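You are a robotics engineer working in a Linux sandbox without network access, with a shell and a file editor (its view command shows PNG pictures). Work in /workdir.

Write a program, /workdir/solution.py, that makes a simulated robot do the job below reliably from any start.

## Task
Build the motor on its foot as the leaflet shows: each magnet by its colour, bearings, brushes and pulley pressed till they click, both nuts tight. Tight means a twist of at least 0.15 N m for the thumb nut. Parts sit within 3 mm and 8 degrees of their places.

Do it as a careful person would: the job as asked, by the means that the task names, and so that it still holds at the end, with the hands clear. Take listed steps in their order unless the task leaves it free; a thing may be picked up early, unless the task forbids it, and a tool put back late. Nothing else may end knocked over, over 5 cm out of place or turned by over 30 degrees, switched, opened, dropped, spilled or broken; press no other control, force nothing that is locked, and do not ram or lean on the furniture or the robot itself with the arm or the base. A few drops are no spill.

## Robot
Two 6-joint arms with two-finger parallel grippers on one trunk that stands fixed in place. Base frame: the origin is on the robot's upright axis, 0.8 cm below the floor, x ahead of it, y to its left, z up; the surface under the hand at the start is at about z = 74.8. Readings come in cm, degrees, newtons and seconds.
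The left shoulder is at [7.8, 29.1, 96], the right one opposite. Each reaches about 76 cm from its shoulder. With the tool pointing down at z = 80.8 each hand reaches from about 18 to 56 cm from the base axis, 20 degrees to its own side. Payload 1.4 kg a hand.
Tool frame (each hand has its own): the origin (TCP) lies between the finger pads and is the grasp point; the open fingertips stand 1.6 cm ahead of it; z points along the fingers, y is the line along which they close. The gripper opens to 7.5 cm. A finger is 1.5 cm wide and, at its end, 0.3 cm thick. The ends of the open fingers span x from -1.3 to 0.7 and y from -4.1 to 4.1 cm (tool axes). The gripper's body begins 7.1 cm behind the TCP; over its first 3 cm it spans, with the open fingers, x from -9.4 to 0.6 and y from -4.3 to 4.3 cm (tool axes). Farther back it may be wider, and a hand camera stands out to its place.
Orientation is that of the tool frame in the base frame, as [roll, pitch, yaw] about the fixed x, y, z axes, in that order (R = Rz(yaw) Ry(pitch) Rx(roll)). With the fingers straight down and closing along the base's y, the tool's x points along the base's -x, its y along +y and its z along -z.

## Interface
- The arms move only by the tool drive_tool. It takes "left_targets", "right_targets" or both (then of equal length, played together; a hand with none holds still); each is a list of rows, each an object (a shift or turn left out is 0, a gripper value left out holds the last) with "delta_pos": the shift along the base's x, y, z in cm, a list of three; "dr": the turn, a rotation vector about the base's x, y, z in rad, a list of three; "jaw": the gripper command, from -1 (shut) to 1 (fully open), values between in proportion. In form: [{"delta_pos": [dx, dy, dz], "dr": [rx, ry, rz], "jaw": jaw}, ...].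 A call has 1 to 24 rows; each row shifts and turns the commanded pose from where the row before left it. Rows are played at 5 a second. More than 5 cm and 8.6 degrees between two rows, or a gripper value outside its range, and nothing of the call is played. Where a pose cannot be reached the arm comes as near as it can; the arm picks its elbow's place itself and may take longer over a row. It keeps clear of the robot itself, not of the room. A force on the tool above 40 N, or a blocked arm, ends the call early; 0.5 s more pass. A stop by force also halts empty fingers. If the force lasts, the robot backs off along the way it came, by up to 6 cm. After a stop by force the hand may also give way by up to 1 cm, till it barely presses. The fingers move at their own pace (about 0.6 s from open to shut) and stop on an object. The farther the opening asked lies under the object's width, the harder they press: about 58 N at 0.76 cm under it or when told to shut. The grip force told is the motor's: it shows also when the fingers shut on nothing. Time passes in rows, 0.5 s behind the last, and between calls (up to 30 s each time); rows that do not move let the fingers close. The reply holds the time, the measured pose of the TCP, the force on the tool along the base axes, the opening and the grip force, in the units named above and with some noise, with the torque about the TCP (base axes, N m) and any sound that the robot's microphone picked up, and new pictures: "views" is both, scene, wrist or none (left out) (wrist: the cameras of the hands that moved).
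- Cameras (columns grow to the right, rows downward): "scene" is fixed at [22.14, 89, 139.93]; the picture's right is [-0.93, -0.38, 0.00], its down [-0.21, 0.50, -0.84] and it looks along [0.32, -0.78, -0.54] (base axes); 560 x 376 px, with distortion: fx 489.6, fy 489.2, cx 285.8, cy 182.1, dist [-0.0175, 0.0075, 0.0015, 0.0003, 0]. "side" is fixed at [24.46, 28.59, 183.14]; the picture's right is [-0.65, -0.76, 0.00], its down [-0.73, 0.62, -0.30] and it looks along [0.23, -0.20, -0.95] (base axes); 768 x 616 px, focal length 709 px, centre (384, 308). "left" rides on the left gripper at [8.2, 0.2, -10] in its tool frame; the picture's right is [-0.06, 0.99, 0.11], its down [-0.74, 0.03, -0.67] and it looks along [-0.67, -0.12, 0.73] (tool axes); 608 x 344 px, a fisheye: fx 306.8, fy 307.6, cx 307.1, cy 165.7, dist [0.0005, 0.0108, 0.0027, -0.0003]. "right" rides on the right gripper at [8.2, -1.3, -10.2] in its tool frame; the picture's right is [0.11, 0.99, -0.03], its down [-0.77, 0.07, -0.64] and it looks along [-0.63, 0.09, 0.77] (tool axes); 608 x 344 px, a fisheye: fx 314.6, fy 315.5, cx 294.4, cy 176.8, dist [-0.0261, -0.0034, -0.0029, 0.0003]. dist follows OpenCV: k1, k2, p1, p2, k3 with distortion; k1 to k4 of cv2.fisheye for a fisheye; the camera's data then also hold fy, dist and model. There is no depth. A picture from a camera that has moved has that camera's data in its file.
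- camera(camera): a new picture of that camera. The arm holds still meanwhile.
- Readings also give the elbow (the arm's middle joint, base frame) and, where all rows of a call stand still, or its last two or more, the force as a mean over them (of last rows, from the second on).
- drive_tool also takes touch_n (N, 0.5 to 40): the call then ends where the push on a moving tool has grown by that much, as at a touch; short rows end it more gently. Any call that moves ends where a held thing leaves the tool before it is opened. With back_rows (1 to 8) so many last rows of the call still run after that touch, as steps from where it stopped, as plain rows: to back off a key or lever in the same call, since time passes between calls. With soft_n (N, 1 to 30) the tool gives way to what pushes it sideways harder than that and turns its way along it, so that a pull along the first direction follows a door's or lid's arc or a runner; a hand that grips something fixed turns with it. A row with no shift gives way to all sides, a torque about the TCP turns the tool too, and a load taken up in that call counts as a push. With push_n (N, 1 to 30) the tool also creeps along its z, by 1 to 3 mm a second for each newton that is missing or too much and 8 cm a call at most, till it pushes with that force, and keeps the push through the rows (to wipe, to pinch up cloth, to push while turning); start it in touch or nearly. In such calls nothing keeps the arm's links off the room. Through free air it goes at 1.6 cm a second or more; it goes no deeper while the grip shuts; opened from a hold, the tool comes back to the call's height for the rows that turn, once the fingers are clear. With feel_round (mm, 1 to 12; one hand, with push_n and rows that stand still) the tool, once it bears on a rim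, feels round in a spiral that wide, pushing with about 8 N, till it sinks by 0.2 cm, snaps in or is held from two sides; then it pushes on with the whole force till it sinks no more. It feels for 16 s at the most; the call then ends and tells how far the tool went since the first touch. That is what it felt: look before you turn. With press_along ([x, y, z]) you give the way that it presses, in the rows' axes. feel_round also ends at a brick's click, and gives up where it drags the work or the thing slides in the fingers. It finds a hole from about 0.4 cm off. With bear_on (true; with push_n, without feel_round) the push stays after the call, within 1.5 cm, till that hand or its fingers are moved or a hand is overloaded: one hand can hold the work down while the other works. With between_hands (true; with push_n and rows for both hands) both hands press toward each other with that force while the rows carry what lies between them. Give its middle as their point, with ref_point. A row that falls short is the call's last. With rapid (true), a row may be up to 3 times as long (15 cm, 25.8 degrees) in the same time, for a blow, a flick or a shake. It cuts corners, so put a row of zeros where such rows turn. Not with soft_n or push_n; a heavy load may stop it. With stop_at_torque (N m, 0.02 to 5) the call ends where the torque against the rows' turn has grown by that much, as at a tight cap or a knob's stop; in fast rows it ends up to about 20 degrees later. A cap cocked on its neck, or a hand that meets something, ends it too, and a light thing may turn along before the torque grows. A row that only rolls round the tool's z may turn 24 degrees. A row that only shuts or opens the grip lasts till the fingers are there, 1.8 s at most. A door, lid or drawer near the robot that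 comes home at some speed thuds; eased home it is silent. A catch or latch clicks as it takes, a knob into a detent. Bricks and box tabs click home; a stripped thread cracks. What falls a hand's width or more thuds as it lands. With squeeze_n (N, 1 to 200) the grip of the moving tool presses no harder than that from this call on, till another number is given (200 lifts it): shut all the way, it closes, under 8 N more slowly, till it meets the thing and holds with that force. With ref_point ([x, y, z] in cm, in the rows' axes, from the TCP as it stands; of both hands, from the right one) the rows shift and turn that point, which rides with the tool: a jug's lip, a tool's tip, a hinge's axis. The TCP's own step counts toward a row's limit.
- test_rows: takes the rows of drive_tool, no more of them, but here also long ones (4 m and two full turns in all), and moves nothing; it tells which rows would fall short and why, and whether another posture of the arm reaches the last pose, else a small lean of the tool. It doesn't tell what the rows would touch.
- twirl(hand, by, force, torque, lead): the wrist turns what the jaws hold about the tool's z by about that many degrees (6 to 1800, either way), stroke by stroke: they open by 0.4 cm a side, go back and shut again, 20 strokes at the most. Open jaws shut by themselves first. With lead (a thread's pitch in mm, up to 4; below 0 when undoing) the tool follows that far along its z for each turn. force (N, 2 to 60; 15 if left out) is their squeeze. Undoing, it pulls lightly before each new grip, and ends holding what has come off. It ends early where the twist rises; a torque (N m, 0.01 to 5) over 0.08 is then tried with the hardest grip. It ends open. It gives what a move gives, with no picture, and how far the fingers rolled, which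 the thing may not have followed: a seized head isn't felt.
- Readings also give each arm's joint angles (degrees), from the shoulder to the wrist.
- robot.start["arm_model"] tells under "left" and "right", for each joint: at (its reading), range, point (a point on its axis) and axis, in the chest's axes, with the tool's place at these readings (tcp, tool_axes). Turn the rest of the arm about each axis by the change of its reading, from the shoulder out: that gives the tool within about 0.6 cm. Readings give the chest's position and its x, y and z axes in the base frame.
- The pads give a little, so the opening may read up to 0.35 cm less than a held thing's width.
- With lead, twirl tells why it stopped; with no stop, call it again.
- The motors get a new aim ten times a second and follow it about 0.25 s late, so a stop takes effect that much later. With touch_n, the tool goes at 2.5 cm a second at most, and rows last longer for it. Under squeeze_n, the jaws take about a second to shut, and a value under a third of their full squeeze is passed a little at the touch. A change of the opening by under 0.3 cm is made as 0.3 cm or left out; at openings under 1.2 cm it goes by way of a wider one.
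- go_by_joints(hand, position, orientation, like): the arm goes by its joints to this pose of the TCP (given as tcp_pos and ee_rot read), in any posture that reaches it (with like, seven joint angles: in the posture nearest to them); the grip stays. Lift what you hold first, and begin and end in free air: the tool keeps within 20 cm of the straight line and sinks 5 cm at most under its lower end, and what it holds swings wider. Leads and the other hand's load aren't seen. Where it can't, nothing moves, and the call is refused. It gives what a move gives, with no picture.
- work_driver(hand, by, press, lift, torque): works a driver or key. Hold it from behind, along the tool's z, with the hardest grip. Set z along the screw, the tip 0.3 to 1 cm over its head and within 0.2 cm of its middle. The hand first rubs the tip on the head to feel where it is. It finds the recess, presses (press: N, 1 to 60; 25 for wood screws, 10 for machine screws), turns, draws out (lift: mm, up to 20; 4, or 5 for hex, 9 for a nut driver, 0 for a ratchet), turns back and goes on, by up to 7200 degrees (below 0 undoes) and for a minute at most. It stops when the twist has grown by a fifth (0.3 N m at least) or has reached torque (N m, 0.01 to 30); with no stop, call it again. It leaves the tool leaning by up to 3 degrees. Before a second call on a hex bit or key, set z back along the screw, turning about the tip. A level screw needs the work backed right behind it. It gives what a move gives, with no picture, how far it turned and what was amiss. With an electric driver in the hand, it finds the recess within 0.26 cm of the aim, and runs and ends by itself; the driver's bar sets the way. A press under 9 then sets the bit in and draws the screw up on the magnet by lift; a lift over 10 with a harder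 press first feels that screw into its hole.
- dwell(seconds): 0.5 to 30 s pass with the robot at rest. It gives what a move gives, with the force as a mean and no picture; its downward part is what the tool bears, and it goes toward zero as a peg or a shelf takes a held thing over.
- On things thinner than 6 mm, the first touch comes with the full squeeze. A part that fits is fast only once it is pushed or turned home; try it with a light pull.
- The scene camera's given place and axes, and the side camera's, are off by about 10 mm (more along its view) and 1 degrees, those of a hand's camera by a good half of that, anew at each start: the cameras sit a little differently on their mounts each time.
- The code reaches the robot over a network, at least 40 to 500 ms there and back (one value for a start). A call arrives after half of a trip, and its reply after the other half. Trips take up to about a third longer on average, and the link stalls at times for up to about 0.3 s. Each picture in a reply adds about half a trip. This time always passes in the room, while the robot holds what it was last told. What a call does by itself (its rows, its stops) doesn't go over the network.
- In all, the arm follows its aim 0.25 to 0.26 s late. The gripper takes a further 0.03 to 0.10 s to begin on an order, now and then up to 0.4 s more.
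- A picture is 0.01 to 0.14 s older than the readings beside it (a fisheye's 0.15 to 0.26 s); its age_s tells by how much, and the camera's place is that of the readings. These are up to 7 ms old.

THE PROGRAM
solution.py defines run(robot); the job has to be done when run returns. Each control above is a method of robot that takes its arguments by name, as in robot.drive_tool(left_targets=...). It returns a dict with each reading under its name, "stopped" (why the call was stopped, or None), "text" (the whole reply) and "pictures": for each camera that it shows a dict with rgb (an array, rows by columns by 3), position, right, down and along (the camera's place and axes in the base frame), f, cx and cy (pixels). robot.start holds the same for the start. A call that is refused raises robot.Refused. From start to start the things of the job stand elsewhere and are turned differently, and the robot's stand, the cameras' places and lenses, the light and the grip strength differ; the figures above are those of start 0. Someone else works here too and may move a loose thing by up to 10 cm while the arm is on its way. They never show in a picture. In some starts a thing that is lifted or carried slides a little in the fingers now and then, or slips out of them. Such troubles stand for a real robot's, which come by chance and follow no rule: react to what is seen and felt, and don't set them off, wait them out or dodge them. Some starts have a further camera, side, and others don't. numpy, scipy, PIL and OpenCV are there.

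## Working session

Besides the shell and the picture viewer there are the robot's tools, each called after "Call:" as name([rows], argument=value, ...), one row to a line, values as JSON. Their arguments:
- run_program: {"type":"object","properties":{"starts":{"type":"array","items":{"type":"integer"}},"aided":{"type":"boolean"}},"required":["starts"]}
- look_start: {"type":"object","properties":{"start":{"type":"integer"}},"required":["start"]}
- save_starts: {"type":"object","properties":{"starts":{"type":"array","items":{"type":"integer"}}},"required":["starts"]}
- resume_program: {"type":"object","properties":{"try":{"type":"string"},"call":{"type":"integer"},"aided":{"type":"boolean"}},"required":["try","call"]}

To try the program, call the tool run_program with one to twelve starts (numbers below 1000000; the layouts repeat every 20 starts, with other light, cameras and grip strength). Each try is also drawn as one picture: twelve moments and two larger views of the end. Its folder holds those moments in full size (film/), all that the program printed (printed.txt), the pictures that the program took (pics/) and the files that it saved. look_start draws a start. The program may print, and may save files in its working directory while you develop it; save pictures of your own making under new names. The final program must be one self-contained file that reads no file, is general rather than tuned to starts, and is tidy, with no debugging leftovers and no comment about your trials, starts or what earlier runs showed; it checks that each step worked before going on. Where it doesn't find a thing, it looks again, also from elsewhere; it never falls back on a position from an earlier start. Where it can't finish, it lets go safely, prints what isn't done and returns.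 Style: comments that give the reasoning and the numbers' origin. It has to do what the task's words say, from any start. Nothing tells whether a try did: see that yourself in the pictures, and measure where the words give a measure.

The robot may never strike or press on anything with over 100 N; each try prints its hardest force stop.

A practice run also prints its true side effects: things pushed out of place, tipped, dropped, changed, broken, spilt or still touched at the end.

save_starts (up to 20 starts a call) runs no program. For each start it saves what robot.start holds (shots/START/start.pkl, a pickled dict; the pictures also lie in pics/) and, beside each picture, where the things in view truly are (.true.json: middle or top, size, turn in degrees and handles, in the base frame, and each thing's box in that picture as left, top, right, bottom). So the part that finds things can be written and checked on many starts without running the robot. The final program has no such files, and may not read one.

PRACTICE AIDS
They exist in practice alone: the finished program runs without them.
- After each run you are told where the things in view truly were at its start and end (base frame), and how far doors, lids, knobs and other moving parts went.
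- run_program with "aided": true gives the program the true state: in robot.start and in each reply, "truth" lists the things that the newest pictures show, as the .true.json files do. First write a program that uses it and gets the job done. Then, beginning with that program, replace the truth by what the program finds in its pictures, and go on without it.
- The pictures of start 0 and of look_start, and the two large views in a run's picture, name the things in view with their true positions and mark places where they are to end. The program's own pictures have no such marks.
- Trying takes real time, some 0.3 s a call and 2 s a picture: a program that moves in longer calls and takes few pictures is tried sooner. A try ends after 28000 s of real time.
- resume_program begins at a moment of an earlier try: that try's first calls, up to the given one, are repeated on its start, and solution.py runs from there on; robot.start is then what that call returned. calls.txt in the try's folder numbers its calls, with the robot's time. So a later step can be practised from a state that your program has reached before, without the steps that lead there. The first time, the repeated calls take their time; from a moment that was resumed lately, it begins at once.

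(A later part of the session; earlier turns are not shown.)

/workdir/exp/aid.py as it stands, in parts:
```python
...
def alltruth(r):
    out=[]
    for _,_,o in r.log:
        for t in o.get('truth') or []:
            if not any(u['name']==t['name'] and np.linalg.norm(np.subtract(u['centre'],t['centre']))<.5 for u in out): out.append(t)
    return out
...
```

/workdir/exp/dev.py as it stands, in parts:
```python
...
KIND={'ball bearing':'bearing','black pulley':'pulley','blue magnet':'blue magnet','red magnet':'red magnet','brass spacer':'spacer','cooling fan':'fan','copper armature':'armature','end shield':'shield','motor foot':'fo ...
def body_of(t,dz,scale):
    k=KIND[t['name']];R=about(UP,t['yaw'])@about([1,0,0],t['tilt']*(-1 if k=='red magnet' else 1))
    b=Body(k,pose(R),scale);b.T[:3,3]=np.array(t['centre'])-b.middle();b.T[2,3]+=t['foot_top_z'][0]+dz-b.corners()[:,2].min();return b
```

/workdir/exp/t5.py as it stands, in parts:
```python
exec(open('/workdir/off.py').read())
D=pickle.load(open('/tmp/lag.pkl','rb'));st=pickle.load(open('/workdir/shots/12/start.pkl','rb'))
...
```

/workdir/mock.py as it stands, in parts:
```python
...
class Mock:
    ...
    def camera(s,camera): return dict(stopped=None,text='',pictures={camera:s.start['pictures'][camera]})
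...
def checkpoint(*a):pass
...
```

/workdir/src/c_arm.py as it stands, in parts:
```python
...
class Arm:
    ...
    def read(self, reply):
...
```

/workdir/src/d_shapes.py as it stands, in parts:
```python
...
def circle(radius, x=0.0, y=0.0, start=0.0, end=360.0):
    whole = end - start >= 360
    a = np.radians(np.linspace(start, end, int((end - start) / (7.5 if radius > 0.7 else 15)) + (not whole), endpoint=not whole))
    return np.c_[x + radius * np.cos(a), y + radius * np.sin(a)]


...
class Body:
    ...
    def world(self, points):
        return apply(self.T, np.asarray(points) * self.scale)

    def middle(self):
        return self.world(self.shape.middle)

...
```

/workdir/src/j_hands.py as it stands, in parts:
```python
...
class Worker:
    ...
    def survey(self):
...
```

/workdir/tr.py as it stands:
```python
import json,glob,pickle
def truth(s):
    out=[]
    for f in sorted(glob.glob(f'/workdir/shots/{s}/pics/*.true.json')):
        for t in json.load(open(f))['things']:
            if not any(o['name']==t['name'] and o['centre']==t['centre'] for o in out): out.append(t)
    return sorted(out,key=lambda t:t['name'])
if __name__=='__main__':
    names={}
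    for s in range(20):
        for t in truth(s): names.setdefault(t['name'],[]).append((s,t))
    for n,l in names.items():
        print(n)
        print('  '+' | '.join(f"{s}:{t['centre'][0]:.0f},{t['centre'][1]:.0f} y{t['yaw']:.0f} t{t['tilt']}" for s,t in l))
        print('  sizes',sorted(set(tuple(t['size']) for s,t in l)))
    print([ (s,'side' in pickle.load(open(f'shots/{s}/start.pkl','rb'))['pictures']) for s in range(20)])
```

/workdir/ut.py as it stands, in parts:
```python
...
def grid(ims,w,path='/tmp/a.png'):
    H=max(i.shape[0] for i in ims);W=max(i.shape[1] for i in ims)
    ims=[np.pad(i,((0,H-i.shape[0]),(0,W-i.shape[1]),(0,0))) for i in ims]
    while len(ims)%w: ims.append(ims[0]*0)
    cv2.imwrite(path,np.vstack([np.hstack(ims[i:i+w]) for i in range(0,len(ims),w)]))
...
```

```bash
cd /workdir && cat src/k_fitter.py exp/aid.py exp/steps.py exp/e11.py mk.sh mk2.sh sy.sh off.py ed.py
```

```text
# ---------------------------------------------------------------- guiding a part to its place

class Fitter(Worker):
    def look_at_motor(self, arm, shaken=0.0):
        """A view whose pose is tied to the motor's edges, so that errors of the table's map drop out."""
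        view = self.look(arm)
        others = self.room.without(*self.motor)
        if arm.held:
            arm.held.T = arm.tool() @ arm.hold
        if shaken:
            fit = Fit(self.motor, [view], on_table(8 * shaken, shaken), others)
            say("  motor moved", fit.twist[2:5] * [57, 1, 1], "sup %.2f" % fit.support)
        copies = [body.at(body.T) for body in self.motor]
        lever = np.eye(6)
        lever[3:, :3] = np.cross(np.eye(3), view.T[:3, 3] - copies[0].middle())
        doubt = lever @ np.linalg.inv(view.information) @ lever.T * 4 + spread(0.1, 0.04) ** 2
        fit = Fit(copies, [view], np.linalg.cholesky(doubt), others, rounds=2, search=False, zoom=0.0)
        view.T, view.fit = inverse(fit.change) @ view.T, fit
        arm.believe(view.T @ inverse(arm.mount))
        if arm.held:
            arm.held.T = arm.tool() @ arm.hold
        return view

    def watch(self, arm, bodies, point, known, reach=3.0):
        q = best_outlook(self.room, arm, bodies, point, known, self.rng, reach)
        if q is not None:
            self.go(arm, q, OPEN)
        return self.look_at_motor(arm)

    def aim(self, arm, goal, point):
        """Sets the held part so that the shoulder alone lowers it to its goal pose. Returns how high above that it is."""
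        inside = apply(arm.hold, point)
        for attempt in range(6):
            if is_round(arm.held):
                goal = goal @ pose(about(UP, signed_angle(goal[:3, 0], arm.held.T[:3, 0], goal[:3, 2])))
            T, way = goal @ inverse(arm.hold), arm.sinking(inside) / arm.sinking(inside)[2]
            miss = apply(arm.tool(), inside) - apply(T, inside)
            height, before = miss[2], arm.q
            if attempt == 5:
                break
            if height < 0.15 or np.linalg.norm(miss - way * 0.45) > 0.5:
                arm.follow(arm.line(shifted(T, 1.3 * UP), shifted(T, 0.5 * way)), 0.6, free=height > 0.15)
            else:
                arm.trim(shifted(T, way * np.clip(height, 0.35, 0.6)), inside, across=0.035, along=0.2, tilt=1.0 if arm.held.shape.radius > 4 else 2.0)
            if arm.q is before:
                break
            self.look_at_motor(arm)
        say("  aimed", attempt, miss - way * height, "h %.2f" % height, difference(arm.tool(), T)[:3] * 57)
        return height

    def sight(self, arm, target, point):
        """Measures, with both cameras, the held part and the loose part that it is to go onto."""
        body = arm.held
        views = [self.look_at_motor(arm, 0.05)]
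        views.append(self.watch(arm.other, [body, target], apply(body.T, point), views, max(3.0, body.shape.radius)))
        if target.kind == "armature":
            fit = Fit([target], views, spread((1.5, 1.5, 0), (0.03, 0.03, 0.05)), self.room.without(target), rounds=4, pivot=target.T[:3, 3])
            say("  armature", fit.twist * [57, 57, 57, 1, 1, 1], "sup %.2f" % fit.support, target.T[:2, 2] * 57)
        self.measure_hold(arm, views)
        self.views = views

    def enter(self, arm, gate, target, point=(0, 0, 0), depth=0.15):
        """Leads the held part into an opening; gate() is its pose when it stands at the mouth."""
        for shift in ((0, 0), (0, 0), (0.08, 0), (-0.08, 0), (0, 0.08), (0, -0.08)):
            arm.follow(arm.line(shifted(gate() @ inverse(arm.hold), 1.3 * UP), shifted(gate() @ inverse(arm.hold), 0.7 * UP)), 0.8)
            self.sight(arm, target, point)
            height = self.aim(arm, shifted(gate(), [*shift, 0]), point)
            self.lower(arm, height + 0.7, apply(arm.hold, point))
            self.look_at_motor(arm)
            sunk = apply(gate(), point) - apply(arm.held.T, point)
            say("  enter", shift, "at", -sunk, tr(arm.held.kind)[-2:])
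            snap(self, arm.held.kind)
            if sunk[2] > depth:
                return
        raise Failure(f"the {arm.held.kind} doesn't go in")

    def bear_down(self, arm, point):
        """Pushes down, harder and harder, at a point of the tool till something snaps home."""
        arm.push_point, touch, clicked = point, arm.q, False
        before = apply(arm.tool(), point)
        for force in range(5, 34, 3):
            stopped = arm.play([touch] * 3, push=-force * UP)
            clicked = bool(arm.reply.get("heard"))
            if stopped or clicked:
                break
        say("  press", force, arm.force, apply(arm.tool(), point) - before)
        arm.play([arm.q] * 4, push=np.zeros(3))
        arm.push_point = TIP
        return clicked

    def press(self, arm, T, opening):
        """Presses down with the fingertips, which touch at tool pose T, till something clicks."""
        self.go(arm, shifted(T, 1.5 * UP), opening) if np.abs(difference(arm.tool(), T)[:5] * [6, 6, 6, 1, 1]).max() > 1.5 else arm.grip(opening)
        arm.follow(arm.line(shifted(T, 1.3 * UP), shifted(T, 0.5 * UP)), 0.8)
        self.look_at_motor(arm)
        way = arm.sinking(TIP) / arm.sinking(TIP)[2]
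        arm.trim(shifted(T, 0.4 * way), across=0.07, along=0.2)
        self.lower(arm, (arm.tool() - T)[2, 3] + 0.3)
        say("  touch at", apply(arm.tool(), TIP) - apply(T, TIP))
        clicked = self.bear_down(arm, TIP)
        self.slide(arm, 2 * UP)
        return clicked

def populate(w,V,truth):
    f=[t for t in truth if t['name']=='motor foot'][0];w.scale=sc=f['size'][0]/12.4;dz=w.table.z-f['foot_top_z'][0]
    w.room.bodies=[body_of(t,dz,sc) for t in truth if t['name'] in KIND and t['centre'][1]<69]
    for b in w.room.bodies:
        vs=sorted([v for v in V if v.shows(v.project(b.middle()[None]))[0]],key=lambda v:np.linalg.norm(v.T[:3,3]-b.middle()))[:3]
        Fit([b],vs,on_table(2,.3),w.room.without(b))
    w.room.map_unknown()
def alltruth(r):
    out=[]
    for _,_,o in r.log:
        for t in o.get('truth') or []:
            if not any(u['name']==t['name'] and np.linalg.norm(np.subtract(u['centre'],t['centre']))<.5 for u in out): out.append(t)
    return out
def part(w,kind,i=0): return [b for b in w.room.bodies if b.kind==kind][i]
def tr(*names): return ' '.join('<%s %s y%d t%d %s>'%(t['name'][-4:],t['centre'][:2],t['yaw'],t['tilt'],t['foot_top_z']) for t in ROBOT.truth if any(n in t['name'] for n in names)).replace(',','')
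def resume(r,run,name):
    import glob
    s=os.getcwd().split('_start')[1].split('_')[0]
    global BASE
    d=f'/workdir/runs/{run:03d}_start{s}';BASE=int([l for l in open(d+'/say.txt') if l.strip().endswith('CHECKPOINT '+name)][-1].split()[0][1:])
    return restore(d+f'/ck_{name}.pkl')

SN=[0]
def snap(w,name):
    SN[0]+=1
    for v in w.views: v.floats=None
    with open(f"snap_{SN[0]:02d}_{name.replace(' ','')}.pkl","wb") as f: P(f).dump((w.views,w.room.bodies,[(a.held,a.hold) for a in w.arms]))

def find_again(w,b,arm):
    for a in w.arms: w.go(a,HOME,OPEN)
    ts=[t for c in('scene','left','right') for t in w.robot.camera(camera=c)['truth'] if KIND.get(t['name'])==b.kind and not any(np.linalg.norm((o.middle()-t['centre'])[:2])<1 for o in w.room.without(b) if o.kind==b.kind)]
    t=min(ts,key=lambda t:np.linalg.norm(b.middle()-t['centre']));b.T=body_of(t,w.table.z-t['foot_top_z'][0],w.scale).T;say('found again',t)
Worker.find_again=find_again

def straight(T): return ((lean(T) - 5) / 12) ** 2
def on(w,body,x=0,y=0,z=0,turn=0): return body.T@pose(about(UP,turn),np.array([x,y,z])*w.scale)
def loose(w,kind): return min([b for b in w.room.without(*w.motor) if b.kind==kind],key=lambda b:b.T[0,3])
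def bring(w,b,goals,liking=straight):
    g=w.fetch(b,goals,2.0,liking);goal=w.best_goal(g,goals)
    w.go(g.arm,shifted(goal@inverse(g.arm.hold),2.0*UP));w.look_at_motor(g.arm)
    return g,g.arm,goal
def gate(target,goal):
    rel=inverse(target.T)@goal
    return lambda: target.T@rel
def sink(w,arm,z):
    """down the guide till the part's origin is at height z"""
    T=shifted(arm.tool(),(z-arm.held.T[2,3]-.25)*UP);arm.follow(arm.line(T),.5,free=False);w.look_at_motor(arm);say('  sunk to',arm.held.T[2,3]-z,tr(arm.held.kind))
def tips_on(arm,P):
    R=arm.tool()[:3,:3];R=Rotation.align_vectors([-UP],[R[:,2]])[0].as_matrix()@R
    return pose(R,P-R@TIP)
def rel(w,b): return difference(b.T,w.motor[0].T)[3:]@w.motor[0].T[:3,:3]/w.scale
def check(w,arm,b,T,basis=None):
    b.T=T;v=w.look_at_motor(arm);u=w.look_at_motor(arm.other);f=Fit([b],[v,u],spread(1.5,.12),w.room.without(b),rounds=4);w.views=[v,u];snap(w,'done'+b.kind)
    say('CHECK',b.kind,rel(w,b),f.twist[:3]*57,'sup %.2f'%f.support,tr(b.kind,'foot'));w.motor.append(b)
def s_bearing1(w):
    foot=w.motor[0];b=loose(w,'bearing');g,arm,goal=bring(w,b,spun(on(w,foot,z=2.2)))
    end_bearing1(w,g,goal)
def end_bearing1(w,g,goal):
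    foot=w.motor[0];arm,b=g.arm,g.body
    w.enter(arm,gate(foot,goal),foot,depth=.1);w.let_go(arm,g.width+.6,1.5);say(tr('bearing'))
    w.press(arm,tips_on(arm,foot.world([0,0,2.7])),1.3);check(w,arm,b,on(w,foot,z=1.75))
def s_magnet(w,kind,turn):
    foot=w.motor[0];b=loose(w,kind);seat=on(w,foot,z=1.6,turn=turn)@pose(None,[0,-.06,0])
    g,arm,goal=bring(w,b,seat[None]);P=np.array([0,2,0])*w.scale
    arm.follow(arm.line(shifted(goal@inverse(arm.hold),1.0*UP)),.8);w.sight(arm,foot,P);snap(w,kind)
    h=w.aim(arm,goal,P);w.lower(arm,h+.3,apply(arm.hold,P));w.look_at_motor(arm);say('  at',rel(w,b),tr(kind))
    w.let_go(arm,g.width+.8,3.);check(w,arm,b,seat)
def s_red(w): s_magnet(w,'red magnet',180)
def s_blue(w): s_magnet(w,'blue magnet',0)
def s_armature(w):
    foot=w.motor[0];b=loose(w,'armature');g,arm,goal=bring(w,b,spun(on(w,foot,z=4.5)))
    w.enter(arm,gate(foot,goal),foot)
    w.enter(arm,gate(foot,shifted(goal,-2.1*w.scale*UP)),foot);sink(w,arm,foot.world([0,0,1.6])[2])
    w.let_go(arm,3.,4.5);check(w,arm,b,on(w,foot,z=1.6))
def on_shaft(w,kind,z):
    foot=w.motor[0];a=part(w,'armature');b=loose(w,kind);g,arm,goal=bring(w,b,spun(on(w,a,z=10.88)))
    w.enter(arm,gate(a,goal),a);sink(w,arm,foot.world([0,0,z])[2]);return g,arm,b
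def s_spacer(w):
    g,arm,b=on_shaft(w,'spacer',6.9);w.let_go(arm,3.,6.);check(w,arm,b,on(w,part(w,'armature'),z=5.08))
def s_can(w):
    foot=w.motor[0];b=loose(w,'can');g,arm,goal=bring(w,b,spun(on(w,foot,z=1.6))) if 0 else (None,)*3
    goals=spun(on(w,foot,z=1.6));g=w.fetch(b,goals,10.,straight);arm=g.arm;goal=shifted(w.best_goal(g,goals),4.4*w.scale*UP)
    w.go(arm,shifted(goal@inverse(arm.hold),8.5*UP));w.look_at_motor(arm)
    arm.follow(arm.line(shifted(goal@inverse(arm.hold),2*UP)),1.2);w.look_at_motor(arm)
    w.enter(arm,gate(foot,goal),foot);sink(w,arm,foot.world([0,0,1.6])[2]);w.let_go(arm,OPEN,7.);check(w,arm,b,on(w,foot,z=1.6))
def s_shield(w):
    foot=w.motor[0];a=part(w,'armature');b=loose(w,'shield');g,arm,goal=bring(w,b,spun(on(w,foot,z=12.7),2))
    w.enter(arm,lambda:pose(goal[:3,:3],a.world([0,0,10.88])),a)
    w.enter(arm,gate(foot,shifted(goal,-(12.7-9.55)*w.scale*UP)),foot);sink(w,arm,foot.world([0,0,7.8])[2]);w.let_go(arm,OPEN,5.);check(w,arm,b,shifted(goal,-(12.7-7.8)*w.scale*UP))
def s_bearing2(w):
    foot=w.motor[0];g,arm,b=on_shaft(w,'bearing',8.9);w.let_go(arm,g.width+.6,1.5);say(tr('bearing'))
    w.press(arm,tips_on(arm,foot.world([0,0,9.5])),1.3);check(w,arm,b,on(w,foot,z=8.5))
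def downward(P,turns):
    R=np.array([about(UP,t)@np.diag([-1.,1,-1]) for t in turns]);T=np.tile(np.eye(4),(len(R),1,1));T[:,:3,:3]=R;T[:,:3,3]=P-R@TIP;return T
def rate(w,arm,T,opening,b):
    c=reach_cost(w.room,arm,T);k=np.flatnonzero(np.isfinite(c));c[k]+=crowding(w.room,arm,T[k],opening,b,None);return c
def s_brush(w,y):
    sh=part(w,'shield');b=min([b for b in w.loose() if b.kind=='brush'],key=lambda b:-b.T[2,2])
    goals=spun(on(w,sh,y=y,z=.85-1.72),2);g=w.fetch(b,goals,2.,lambda T:((lean(T)+5)/35)**2);arm=g.arm;seat=w.best_goal(g,goals);goal=shifted(seat,1.72*w.scale*UP)
    w.go(arm,shifted(goal@inverse(arm.hold),2.0*UP));w.look_at_motor(arm)
    w.enter(arm,gate(sh,goal),sh);sink(w,arm,seat[2,3]);w.bear_down(arm,apply(arm.hold,[0,0,1]));w.let_go(arm,g.width+.6,4.);check(w,arm,b,seat)
def s_brush1(w): s_brush(w,WINDOW)
def stroke(w,arm,b,P):
    turns=np.arange(-200,201,5.);ok=np.isfinite(rate(w,arm,downward(P,turns),3.2,b))
    run=max((list(g) for k,g in itertools.groupby(range(len(turns)),lambda i:ok[i]) if k),key=len);return turns[run[-1]],turns[run[0]]
def s_nut(w,x):
    foot=w.motor[0];b=loose(w,'nut');hi,lo=[stroke(w,a,b,foot.world([x,0,9.2])) for a in w.arms][0]
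    goals=spun(on(w,foot,x=x,z=9.55));g=w.fetch(b,goals,2.,lambda T:(lean(T)/4)**2);arm=g.arm;hi,lo=stroke(w,arm,b,foot.world([x,0,9.2]));say('stroke',hi,lo)
    goal=w.best_goal(g,goals,-30*((goals@inverse(arm.hold))[:,:3,0]@downward(0,[hi-10])[0,:3,0]))
    w.go(arm,shifted(goal@inverse(arm.hold),2.0*UP));w.look_at_motor(arm)
    w.enter(arm,gate(foot,goal),foot,depth=-1);w.nut=(arm,b,x,hi,lo)
def s_nut1(w): s_nut(w,STUD)
def s_screw(w):
    arm,b,x,hi,lo=w.nut;foot=w.motor[0]
    for k in range(14):
        now=signed_angle(downward(0,[hi-60])[0,:3,0],arm.tool()[:3,0],UP)+hi-60;tight=False
        for turn in np.diff(np.linspace(now,lo,5)):
            P=foot.world([x,0,0]);way=[pose(about(UP,turn*f),P)@shifted(arm.tool(),-P) for f in np.linspace(0,1,8)[1:]]
            st=arm.follow(list(arm.kin.solve(way)[0]),3.,free=False,push=-3*UP)
            extra=(arm.command-arm.q)[5];extra=abs(extra)-arm.band(arm.q)[5]
            say('  turn %.0f'%turn,st,'extra %.2f'%extra,'tip',foot.local(apply(arm.tool(),TIP)),arm.torque[2],arm.width)
            if extra>1.5: tight=True;break
        arm.held=arm.hold=None;arm.grip(3.2);w.look_at_motor(arm,.2);say(tr('nut','foot'))
        if tight: break
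        P=foot.world([x,0,0]);P[2]=apply(arm.tool(),TIP)[2];b.T=pose(None,P-.45*UP);f=Fit([b],[w.look_at_motor(arm)],spread(0,(0,0,.2)),w.room.without(b));P[2]=b.T[2,3]+.55;say('  nut',rel(w,b),f.support)
        arm.follow(list(arm.kin.solve(downward(P,np.linspace(lo,hi,25)))[0]),4.);w.look_at_motor(arm);T=downward(P,[hi])[0];say('  back',apply(T,TIP)-apply(arm.tool(),TIP),arm.trim(T));arm.grip(0)
    w.slide(arm,4*UP);check(w,arm,b,on(w,foot,x=x,z=8.65))
def s_fan(w):
    g,arm,b=on_shaft(w,'fan',9.3);w.let_go(arm,g.width+.7,3.5);check(w,arm,b,pose(b.T[:3,:3],w.motor[0].world([0,0,9.3])))
def s_pulley(w):
    g,arm,b=on_shaft(w,'pulley',11.3);w.bear_down(arm,apply(arm.hold,[0,0,.7]));w.let_go(arm,g.width+1,3.);check(w,arm,b,on(w,w.motor[0],z=11.3))
def steps(w,names):
    for n in names.split():
        say('=====',n);globals()['s_'+n](w);checkpoint(n,w)

def main(r):
    w=resume(r,18,'armature')
    for b in w.motor[2:]: b.T[2,3]+=.13
    steps(w,'spacer can shield bearing2 brush1 nut1 screw fan pulley')
cat src/*.py exp/dev.py "$@" > solution.py; python3 chk.py
# mock summary: mk2.sh START
OMP_NUM_THREADS=1 N=900 python3 mock.py $1 | grep -E "${G:-====|make room|fetch|CRASH|TRANSFER|NOROUTE|OUTLOOK|Error|Fail|, line}" | cut -c1-${C:-110} | tail -${T:-50}
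# sy.sh RUN START [grep] : compact say.txt
cat runs/$(printf %03d $1)_start$2/say.txt | grep -v '^    ' | sed 's/  */ /g; s/\[ /[/g; s/ \]/]/g; s/\b0\././g' | grep -E "${3:-.}" | cut -c1-${C:-200} | tail -${T:-70}
import sys;sys.path.insert(0,'/workdir')
from ut import *
exec(compile(''.join(open(f).read() for f in sorted(glob.glob('/workdir/src/*.py'))+['/workdir/exp/dev.py']),'solution.py','exec'))
def say(*a): print(*a)
def ck(n,s,name): return restore(rd(n,s)+f'/ck_{name}.pkl')
def zoom(v,bodies,half=None,n=400,P=None,draw=True,gam=.65):
    P=bodies[0].middle() if P is None else P;half=half or bodies[0].shape.radius*1.05
    c=v.T[:3,3];z=unit(P-c);x=unit(np.cross(z,UP));y=np.cross(z,x)
    g=np.linspace(-half,half,n);U,W=np.meshgrid(g,g)
    uv=v.project(P+U[...,None]*x+W[...,None]*y).astype(np.float32)
    im=cv2.remap(np.ascontiguousarray(v.rgb[:,:,::-1]),uv,None,cv2.INTER_LANCZOS4);im=(255*(im/255.)**gam).astype(np.uint8)
    for b in bodies if draw else ():
        p,_=b.edges(c);p=p[unhidden(v,p,[o for o in bodies if o is not b])]-c;p=p*(np.linalg.norm(P-c)/(p@z))[:,None]
        for a in (np.c_[p@x,p@y]/half+1)/2*(n-1): cv2.circle(im,tuple(int(k) for k in a*16),14,(255,0,255),-1,cv2.LINE_AA,4)
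    return im
def mosaic(tb,V):
    S=np.zeros(MAP_SIZE[::-1]+(3,));W=np.zeros(MAP_SIZE[::-1])
    for v in V:
        uv,sh=tb.lookup(v);w=(cv2.remap(v.free,uv,None,cv2.INTER_LINEAR)>.99)*sh**6
        S+=cv2.remap(v.rgb,uv,None,cv2.INTER_LINEAR)*w[...,None];W+=w
    return np.ascontiguousarray((S/(W[...,None]+1e-30))[...,::-1].astype(np.uint8).transpose(1,0,2)[::-1,::-1])
def snapshot(n,s,k): return restore(glob.glob(rd(n,s)+f'/snap_{k:02d}_*')[0])
def drawballs(im,v,P,half,B):
    c=v.T[:3,3];z=unit(P-c);x=unit(np.cross(z,UP));y=np.cross(z,x);n=len(im)
    p=B[:,:3]-c;k=np.linalg.norm(P-c)/(p@z);p=p*k[:,None]
    for a,r in zip((np.c_[p@x,p@y]/half+1)/2*(n-1),B[:,3]*k/half*n/2): cv2.circle(im,tuple(int(u) for u in a),int(abs(r)),(0,255,255),1,cv2.LINE_AA)
    return im
def joints(n,s,side,a,b,base=0):
    L=load(n,s);k=Kinematics(pickle.load(open(f'/workdir/shots/{s%20}/start.pkl','rb')),side);q0=None;c=np.zeros(6)
    for j in range(a-base,min(b-base+1,len(L))):
        nm,kk,o=L[j]
        if side+'_targets' not in kk: print(j+base,nm);continue
        q=np.array(o[side+'_joint angles'])[[0,1,3,4,5,6]]
        if q0 is None: q0=q;print(q0)
        else: c=c+sum(np.degrees(np.linalg.solve(k.jacobian(q),np.r_[r['dr'],r['delta_pos']])) for r in kk[side+'_targets'])
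        print(j+base,len(kk[side+'_targets']),'c',' '.join('%5.1f'%x for x in c),' q',' '.join('%5.1f'%x for x in q-q0),'F',' '.join('%3.0f'%x for x in o[side+'_contact_force']))
def sub(f,*pairs):
    s=open(f).read()
    for a,b in zip(pairs[::2],pairs[1::2]):
        assert s.count(a)==1,(f,a,s.count(a)); s=s.replace(a,b)
    open(f,'w').write(s)
def between(f,a,b,new):
    s=open(f).read();assert s.count(a)==1,(f,a,s.count(a));i=s.index(a);j=s.index(b,i+1) if b else len(s)
    open(f,'w').write(s[:i]+new+s[j:])
```

```bash
cd /workdir && cat exp/dev.py ut.py mock.py exp/mockx.py chk.py; ls runs | tr '\n' ' '; du -sh runs; df -h /workdir | tail -1
```

```text
import pickle, time, os, traceback, sys
np.set_printoptions(suppress=True, precision=2, linewidth=200)
class Log:
    def __init__(s, robot):
        s.r = robot; s.log = [("start", {}, robot.start)]; s.start = robot.start; s.Refused = robot.Refused; s.last = robot.start; s.truth=robot.start.get("truth")
    def __getattr__(s, n):
        if n.startswith('__'): raise AttributeError(n)
        f = getattr(s.r, n)
        def g(**k):
            t = time.time()
            o = f(**k); o["wall"] = time.time() - t
            s.log.append((n, k, o))
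            if "left_tcp_pos" in o: s.last = o
            if o.get("truth"): s.truth=o["truth"]
            x=[l for l in o["text"].split("\n") if not l.startswith(("left_","right_","clock","chest","left joints","right joints"))]
            if any(x) and n!="camera": say("  TEXT",x,[k for k in o if k not in s.start and 'mean' not in k and 'joints allow' not in k and k!='wall'])
            return o
        return g
def say(*a):
    with open("say.txt","a") as f: print("#%d t%.0f"%(len(ROBOT.log)-1+BASE,ROBOT.last["clock"]),*a,file=f)
class P(pickle.Pickler):
    def persistent_id(s,o):
        if isinstance(o,Log): return ("robot",)
        if isinstance(o,Shape): return ("shape",[k for k in SHAPES if SHAPES[k] is o][0])
        if isinstance(o,type) and globals().get(o.__name__) is o and o.__module__==Log.__module__: return ("class",o.__name__)
class U(pickle.Unpickler):
    def persistent_load(s,p): return ROBOT if p[0]=="robot" else SHAPES[p[1]] if p[0]=="shape" else globals()[p[1]]
def checkpoint(name,state):
    with open(f"ck_{name}.pkl","wb") as f: P(f).dump(state)
    say("CHECKPOINT",name)
def restore(path): return U(open(path,"rb")).load()
ROBOT=None;BASE=0
def run(robot):
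    global ROBOT
    ROBOT = r = Log(robot)
    try: main(r)
    except Exception as e:
        say(traceback.format_exc()); print('CRASH',repr(e)[:150])
    finally: pickle.dump(r.log, open("log.pkl", "wb"))
KIND={'ball bearing':'bearing','black pulley':'pulley','blue magnet':'blue magnet','red magnet':'red magnet','brass spacer':'spacer','cooling fan':'fan','copper armature':'armature','end shield':'shield','motor foot':'foot','parts block':'block','steel motor can':'can','thumb nut':'nut','yellow carbon brush':'brush'}
def body_of(t,dz,scale):
    k=KIND[t['name']];R=about(UP,t['yaw'])@about([1,0,0],t['tilt']*(-1 if k=='red magnet' else 1))
    b=Body(k,pose(R),scale);b.T[:3,3]=np.array(t['centre'])-b.middle();b.T[2,3]+=t['foot_top_z'][0]+dz-b.corners()[:,2].min();return b
import pickle,glob,cv2,numpy as np,sys
sys.path.insert(0,'/workdir/src')
np.set_printoptions(suppress=True,precision=3,linewidth=200)
def rd(n,s='*'): return glob.glob(f'/workdir/runs/{int(n):03d}_start{s}')[0]
def load(n,s='*'): return pickle.load(open(rd(n,s)+'/log.pkl','rb'))
def grid(ims,w,path='/tmp/a.png'):
    H=max(i.shape[0] for i in ims);W=max(i.shape[1] for i in ims)
    ims=[np.pad(i,((0,H-i.shape[0]),(0,W-i.shape[1]),(0,0))) for i in ims]
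    while len(ims)%w: ims.append(ims[0]*0)
    cv2.imwrite(path,np.vstack([np.hstack(ims[i:i+w]) for i in range(0,len(ims),w)]))
def bgr(p): return np.ascontiguousarray(p['rgb'][:,:,::-1])
def lab(im,t):
    im=im.copy();cv2.putText(im,str(t),(4,16),0,.55,(0,255,255),1,cv2.LINE_AA);return im
from cam import project
def look(p,P,half=4,n=380):
    """virtual pinhole view centred on P, world-up upright; half = half width in cm at P"""
    c=np.asarray(p['position']);z=np.asarray(P,float)-c;z/=np.linalg.norm(z)
    x=np.cross(z,[0,0,1]);x/=np.linalg.norm(x);y=np.cross(z,x)
    g=np.linspace(-half,half,n);U,V=np.meshgrid(g,g)
    uv=project(p,np.asarray(P)+U[...,None]*x+V[...,None]*y).astype(np.float32)
    return cv2.remap(bgr(p),uv[...,0],uv[...,1],cv2.INTER_LANCZOS4)
def plot(series,yl=None,xl=None,size=(400,170),title='',line=False):
    """series: list of (x,y,colour or colours)"""
    W,H=size;im=np.full((H,W,3),255,np.uint8)
    X=np.concatenate([np.ravel(s[0]) for s in series]);Y=np.concatenate([np.ravel(s[1]) for s in series])
    xl=xl or (X.min(),X.max()+1e-9);yl=yl or (Y.min(),Y.max()+1e-9)
    f=lambda x,y:(int(3+(x-xl[0])/(xl[1]-xl[0])*(W-6)),int(np.clip(H-3-(y-yl[0])/(yl[1]-yl[0])*(H-6),-5,H+5)))
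    st=10**np.floor(np.log10((yl[1]-yl[0])/1.5))
    for y in np.arange(np.ceil(yl[0]/st),yl[1]/st+1e-6)*st: cv2.line(im,f(xl[0],y),f(xl[1],y),(120,)*3 if abs(y)<1e-9 else (220,)*3)
    C=dict(r=(0,0,255),b=(255,0,0),y=(0,190,190),g=(0,150,0),k=(0,0,0),m=(200,0,200))
    for x,y,c in series:
        for i in range(len(x)):
            k=C[c if isinstance(c,str) else c[i]];cv2.circle(im,f(x[i],y[i]),2,k,-1)
            if line and i: cv2.line(im,f(x[i-1],y[i-1]),f(x[i],y[i]),k)
    cv2.rectangle(im,(0,0),(W-1,H-1),(0,0,0));cv2.putText(im,f'{title} x{xl[0]:.3g}..{xl[1]:.3g} y{yl[0]:.3g}..{yl[1]:.3g}',(4,12),0,.4,(0,0,0),1,cv2.LINE_AA);return im
"""dry run of solution.py: kinematic robot, vision stubbed. usage: mock.py START [RUN CALL]"""
import sys,os,pickle,glob
S=int(sys.argv[1]);os.makedirs(f'/tmp/mock_start{S}',exist_ok=True);sys.path.insert(0,'/workdir')
from tr import truth as _truth
exec(compile(open('/workdir/solution.py').read(),'/workdir/solution.py','exec'));os.chdir(f'/tmp/mock_start{S}')
if os.path.exists('say.txt'):os.remove('say.txt')
def band(q): return (FRICTION*Arm.loads(0,q)).sum(0)
class Mock:
    class Refused(Exception):pass
    def __init__(s):
        s.start=pickle.load(open(f'/workdir/shots/{S%20}/start.pkl','rb'));s.start['truth']=_truth(S%20)
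        s.k={x:Kinematics(s.start,x) for x in('left','right')};s.q={x:np.array(s.start[x+'_joint angles'])[[0,1,3,4,5,6]] for x in s.k}
        s.c={x:s.k[x].forward(s.q[x]) for x in s.k};s.w={x:7.5 for x in s.k};s.t=0
    def reply(s,text=''):
        o=dict(stopped=None,text=text,clock=s.t,pictures={})
        for x,k in s.k.items():
            T=k.forward(s.q[x]);o.update({x+'_tcp_pos':T[:3,3],x+'_ee_rot':Rotation.from_matrix(T[:3,:3]).as_euler('xyz',True),x+'_joint angles':np.insert(s.q[x],2,0),x+'_grip_width':s.w[x],x+'_contact_force':[0,0,0],x+'_wrist_torque':[0,0,0]})
        return o
    def drive_tool(s,**k):
        text=''
        for x in s.k:
            rows=k.get(x+'_targets',[]);assert len(rows)<=24
            for r in rows:
                assert np.linalg.norm(r['delta_pos'])<=5 and np.linalg.norm(r['dr'])<=.15,r
                s.c[x]=moved(s.c[x],np.r_[r['dr'],r['delta_pos']]);c,m=s.k[x].solve(s.c[x]);s.t+=.2
                if m<0:text='out of reach'
                s.q[x]=np.clip(s.q[x],c-band(c),c+band(c))
                if 'jaw' in r: s.w[x]=max((r['jaw']+1)*3.75,EXPECT.pop(x,0) if r['jaw']<-.99 else 0)
        s.t+=.7;return s.reply(text)
    def camera(s,camera): return dict(stopped=None,text='',pictures={camera:s.start['pictures'][camera]})
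    def __getattr__(s,n): return lambda **k:s.reply()
EXPECT={};M=Mock()
_vi=View.__init__
def vi(s,arm,p): _vi(s,arm,p);s.q=arm.q;s.T=s.predicted()
View.__init__=vi
def reg(s,v,hidden=None): v.information=np.linalg.inv(v.doubt());v.patches=50
Table.register=reg
def align(profiles,pivot,basis,offset,search,zoom=0): return np.zeros(basis.shape[1]),np.eye(basis.shape[1])*.01,.5
def cal(s,arms,views): s.z=[t for t in M.start['truth'] if t['name']=='motor foot'][0]['foot_top_z'][0];s.weight+=1
Table.calibrate=cal
def find_mount(a,v):pass
_pick=Worker.pick
def pk(s,g,*a,**k): EXPECT[g.arm.side]=g.width-.05;return _pick(s,g,*a,**k)
Worker.pick=pk
_rs=restore
def restore(p):
    o=_rs(p);w=o[0] if isinstance(o,tuple) else o
    for a in w.arms: M.q[a.side]=a.q.copy();M.c[a.side]=M.k[a.side].forward(a.command);M.w[a.side]=a.width
    return o
def checkpoint(*a):pass
def snap(*a):pass
if os.path.exists('/workdir/exp/mockx.py'):exec(open('/workdir/exp/mockx.py').read())
pickle.dump=lambda *a:0
run(M);L=open('say.txt').read().split('\n');print('\n'.join(l[:170] for l in L[-int(os.environ.get('N',8)):]))
_route=Room.route
def route(s,arm,goal,width):
    o=_route(s,arm,goal,width)
    if o is None:
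        for q in (arm.angles(),goal):
            B=arm_balls(arm,q,width);g=s.gaps(B,(arm.held,));print('NOROUTE',arm.side,q.round(),arm.kin.solve(arm.kin.forward(q))[1].round(),g.min().round(2),g.argmin(),B[g.argmin()],s.arm_gaps(arm,B).min().round(1))
    return o
Room.route=route
Arm.strain=lambda s,q,f:np.zeros(6)
_play=Arm.play
def play(s,c,jaw=None,push=None,**k):
    o=_play(s,c,jaw,push,**k)
    if push is not None and push[2]<-10: s.reply['heard']='snap'
    return o
Arm.play=play

_ol=outlooks
def outlooks(room,arm,point,rng,*a,**k):
    o=_ol(room,arm,point,rng,*a,**k)
    if len(o)<3: print('OUTLOOKS',len(o),arm.side,point,arm.other.angles().round(),arm.other.tool()[:3,0].round(2))
    return o

_ti=Transfer.__init__
def ti(s,*a):
    try:_ti(s,*a)
    except Failure:
        F=np.isfinite(s.costs);print('TRANSFER fail',s.body.kind,s.body.T[:3,3],'start ok',F[0].sum(),'tested',s.tested[0].sum(),'goal ok',F[s.final].sum(),'stops',F[1:][~s.final[1:]].sum(),len(s.poses),'onward',s.onward[0],np.isfinite(s.onward).sum());raise
Transfer.__init__=ti

def land(s,arm,point=TIP): s.lower(arm,.5)
Worker.land=land
import dis,builtins,types,re
src=open('solution.py').read();code=compile(src,'solution.py','exec');g={};exec(code,g)
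def walk(c):
    for i in dis.get_instructions(c):
        if i.opname=='LOAD_GLOBAL' and i.argval not in g and not hasattr(builtins,i.argval): print('UNDEFINED',i.argval,c.co_name)
    for k in c.co_consts:
        if isinstance(k,types.CodeType): walk(k)
walk(code)
for m in set(re.findall(r'self\.(\w+)\(',src)):
    if f'def {m}(' not in src: print('NO METHOD',m)
002_start0 003_start3 004_start0 004_start5 004_start8 005_start0 005_start5 006_start17 006_start3 007_start17 007_start7 008_start15 008_start19 008_start5 008_start6 009_start0 010_start0 011_start0 012_start0 013_start0 013_start12 013_start18 013_start7 014_start12 015_start12 016_start12 017_start12 018_start12 019_start12 020_start12 1.3G	runs
/dev/vda        252G  2.9G   79G   4% /
```

View /workdir/start0/pics/000_side.png

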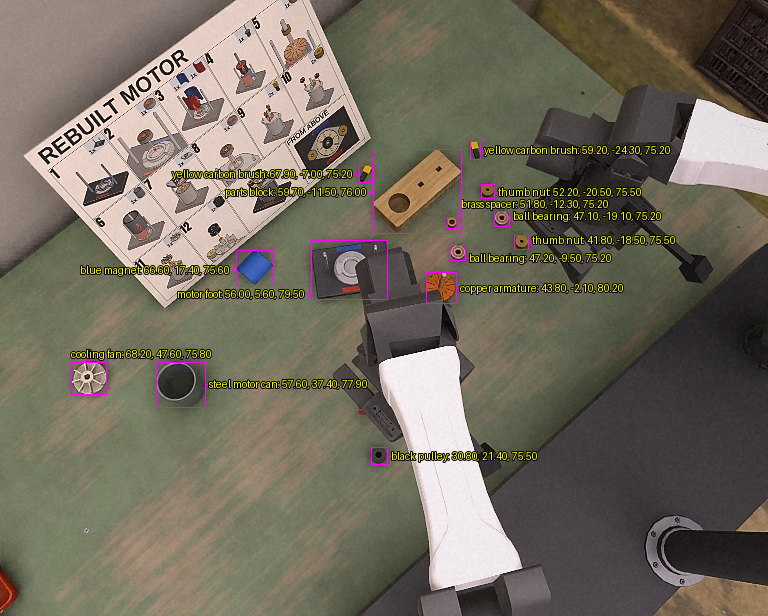

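```bash
cd /workdir && cat > exp/map20.py <<'E'
exec(open('/workdir/off.py').read())
from tr import truth
COL=dict(dark=(40,40,40),red=(0,0,220),blue=(220,60,0),light=(170,170,170),steel=(120,120,120),orange=(0,120,255),copper=(30,100,200),brass=(40,170,200),yellow=(0,220,255),cream=(160,210,210),wood=(100,160,200))
def draw(bodies,k=3.2):
    im=np.full((int(62*k),int(122*k),3),255,np.uint8);f=lambda p:(np.c_[70-p[:,1],84-p[:,0]]*k*16).astype(np.int32)
    for y in (29.1,-29.1):
        for r in (48,62): cv2.polylines(im,[f(circle(r,7.8,y))],True,(200,230,200),1,cv2.LINE_AA,4)
    cv2.polylines(im,[f(np.array([[20,0],[40,0.]]))],True,(200,200,200),1,cv2.LINE_AA,4)
    for b in sorted(bodies,key=lambda b:b.kind!='block'):
        for p in b.shape.prisms:
            P=b.world(np.vstack([np.c_[p.loops[0],np.full(len(p.loops[0]),z)] for z in(p.low,p.high)]))
            cv2.fillConvexPoly(im,cv2.convexHull(f(P)),COL[p.colour],cv2.LINE_AA,4)
    cv2.rectangle(im,(0,0),(im.shape[1]-1,im.shape[0]-1),(0,0,0));return im
def layout(s):
    T=truth(s);f=[t for t in T if t['name']=='motor foot'][0];sc=f['size'][0]/12.4
    return [body_of(t,0,sc) for t in T if t['name'] in KIND and t['centre'][1]<69],f,sc
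if __name__=='__main__':
    ims=[]
    for s in range(20):
        B,f,sc=layout(s);im=draw(B);cv2.putText(im,str(s),(4,16),0,.55,(0,0,0),1,cv2.LINE_AA);ims.append(im)
        print(s,len(B),'%.2f'%sc,f['centre'][:2],f['yaw'],[(np.round(b.middle()-[0,0,f['foot_top_z'][0]],1).tolist(),round(b.T[2,2],1)) for b in B if b.kind=='brush'],[b.kind+'%.0f'%b.T[2,2] for b in B if b.T[2,2]<.9 and b.kind not in('brush',)])
    grid(ims,4)
E
OMP_NUM_THREADS=1 python3 exp/map20.py | sed 's/np.float64//g'
```

```text
0 16 0.98 [56.0, 5.6] -121.0 [([67.9, -7.0, 0.4], (0.0)), ([59.2, -24.3, 0.4], (0.0))] ['blue magnet0']
1 16 1.01 [54.9, -9.0] -102.0 [([61.3, -23.8, 1.0], (0.0)), ([59.7, -32.8, 2.2], (1.0))] ['blue magnet0', 'red magnet0']
2 15 1.01 [53.7, -6.0] -179.0 [([61.1, -23.5, 2.3], (1.0)), ([63.8, -26.7, 2.3], (1.0))] ['blue magnet0']
3 15 1.00 [55.5, 13.9] 25.0 [([43.6, 5.7, 0.4], (0.0)), ([70.6, -3.0, 2.3], (1.0))] ['blue magnet0', 'red magnet0']
4 16 1.03 [52.2, 15.8] -85.0 [([62.6, 10.8, 0.4], (0.0)), ([60.7, -11.9, 2.3], (1.0))] ['blue magnet0', 'red magnet0']
5 16 0.94 [57.8, -8.1] -93.0 [([65.0, -20.7, 0.4], (0.0)), ([68.7, -26.3, 0.4], (0.0))] ['blue magnet0', 'red magnet0']
6 16 1.02 [50.8, 13.2] -122.0 [([65.6, -11.3, 0.4], (0.0)), ([63.6, -19.4, 0.4], (0.0))] ['blue magnet0', 'block-1', 'red magnet0']
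7 16 1.06 [55.1, 3.9] -88.0 [([56.8, -7.3, 0.4], (0.0)), ([58.0, -24.4, 2.4], (1.0))] ['blue magnet0', 'red magnet0']
8 15 1.02 [56.9, -5.8] -126.0 [([55.0, -33.0, 0.4], (0.0)), ([66.9, -34.8, 0.4], (0.0))] ['blue magnet0', 'red magnet0']
9 16 0.94 [57.9, -2.9] -100.0 [([57.4, -23.0, 0.4], (0.0)), ([70.5, -19.1, 0.4], (0.0))] ['blue magnet0', 'red magnet0']
10 15 1.02 [50.3, 16.5] -154.0 [([68.6, 19.4, 0.4], (0.0)), ([68.1, 9.9, 0.4], (0.0))] ['blue magnet0', 'red magnet0']
11 15 1.05 [49.1, 15.6] -1.0 [([65.1, 3.1, 0.3], (0.0)), ([55.5, -9.9, 0.3], (0.0))] ['blue magnet0', 'red magnet0']
12 16 0.93 [62.0, 12.2] -15.0 [([63.0, -8.0, 1.0], (0.0)), ([65.0, -16.8, 2.1], (1.0))] ['blue magnet0', 'red magnet0']
13 15 0.97 [58.5, 15.3] -10.0 [([63.7, 3.1, 1.0], (0.0)), ([68.1, -10.0, 0.4], (0.0))] ['blue magnet0', 'red magnet0']
14 16 1.06 [57.8, 1.3] -43.0 [([60.8, -11.8, 0.4], (0.0)), ([51.9, -9.5, 1.1], (0.0))] ['blue magnet0', 'red magnet0']
15 16 1.02 [53.8, 0.2] -56.0 [([58.6, -12.0, 1.0], (0.0)), ([59.8, -21.9, 2.3], (1.0))] ['blue magnet0', 'red magnet0']
16 16 1.05 [52.2, -8.4] 105.0 [([58.9, -25.3, 2.3], (1.0)), ([60.8, -29.2, 2.3], (1.0))] ['blue magnet0', 'red magnet0']
17 15 1.00 [53.1, 5.4] 95.0 [([68.3, -10.0, 0.4], (0.0)), ([59.7, -19.1, 2.3], (1.0))] ['blue magnet0', 'red magnet0']
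18 16 1.06 [52.9, 26.3] 16.0 [([60.9, 14.2, 0.4], (0.0)), ([62.8, 10.7, 0.4], (0.0))] ['blue magnet0', 'red magnet0']
19 16 0.99 [57.2, -7.1] -121.0 [([49.6, -3.6, 0.4], (0.0)), ([54.8, -35.3, 2.3], (1.0))] ['blue magnet0', 'red magnet0']
```

View /tmp/a.png

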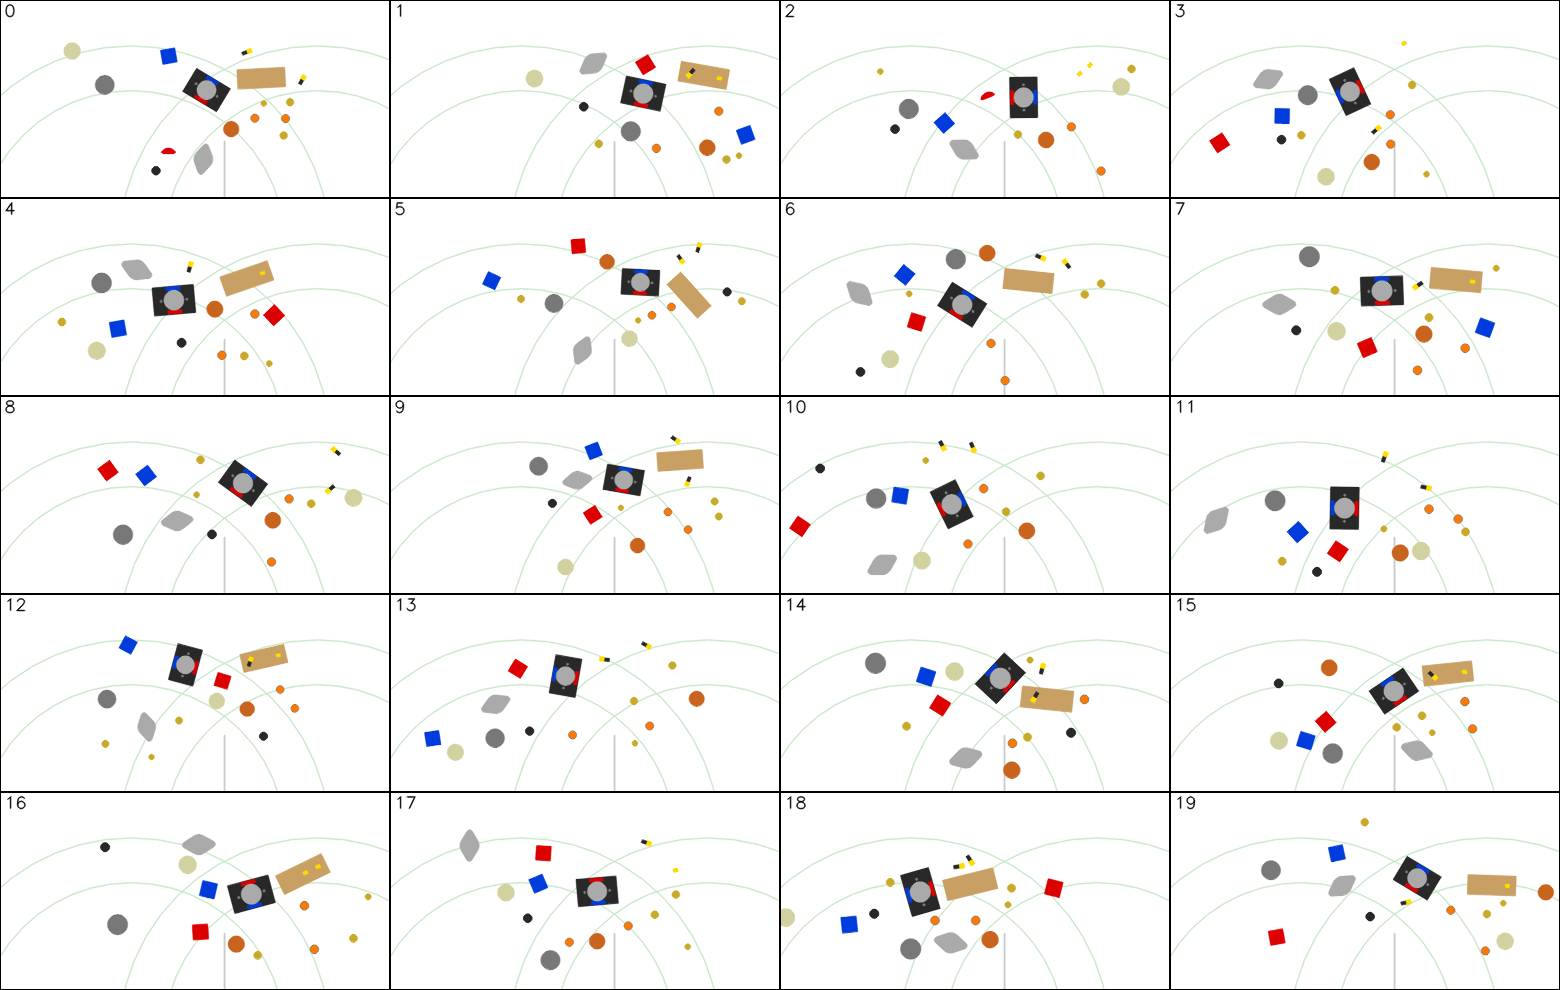

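```bash
cd /workdir && cat tr.py; cat > exp/e12.py <<'E'

def main(r):
    w=Worker(r);V=w.survey();r.camera(camera='scene');T=alltruth(r)
    for v in V: v.floats=None
    pickle.dump(T,open('truth.pkl','wb'));checkpoint('survey',(w,V))
E
sh mk.sh exp/aid.py exp/e12.py; OMP_NUM_THREADS=1 python3 mock.py 1; ls runs/013_start0; python3 - <<'E'
import sys;sys.path.insert(0,'/workdir')
from tr import truth
print(sorted({t['name'] for s in range(20) for t in truth(s)}))
E
```

```text
import json,glob,pickle
def truth(s):
    out=[]
    for f in sorted(glob.glob(f'/workdir/shots/{s}/pics/*.true.json')):
        for t in json.load(open(f))['things']:
            if not any(o['name']==t['name'] and o['centre']==t['centre'] for o in out): out.append(t)
    return sorted(out,key=lambda t:t['name'])
if __name__=='__main__':
    names={}
    for s in range(20):
        for t in truth(s): names.setdefault(t['name'],[]).append((s,t))
    for n,l in names.items():
        print(n)
        print('  '+' | '.join(f"{s}:{t['centre'][0]:.0f},{t['centre'][1]:.0f} y{t['yaw']:.0f} t{t['tilt']}" for s,t in l))
        print('  sizes',sorted(set(tuple(t['size']) for s,t in l)))
    print([ (s,'side' in pickle.load(open(f'shots/{s}/start.pkl','rb'))['pictures']) for s in range(20)])
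calls.txt
ck_foot.pkl
ck_survey.pkl
film
film.png
log.pkl
pics
printed.txt
say.txt
solution.py
['ball bearing', 'black pulley', 'blue magnet', 'brass spacer', 'cooling fan', 'copper armature', 'end shield', 'motor foot', 'parts block', 'red magnet', 'scrap tray', 'steel motor can', 'thumb nut', 'yellow carbon brush']Traceback (most recent call last):
  File "/workdir/mock.py", line 54, in <module>
    run(M);L=open('say.txt').read().split('\n');print('\n'.join(l[:170] for l in L[-int(os.environ.get('N',8)):]))
             ~~~~^^^^^^^^^^^
FileNotFoundError: [Errno 2] No such file or directory: 'say.txt'
```

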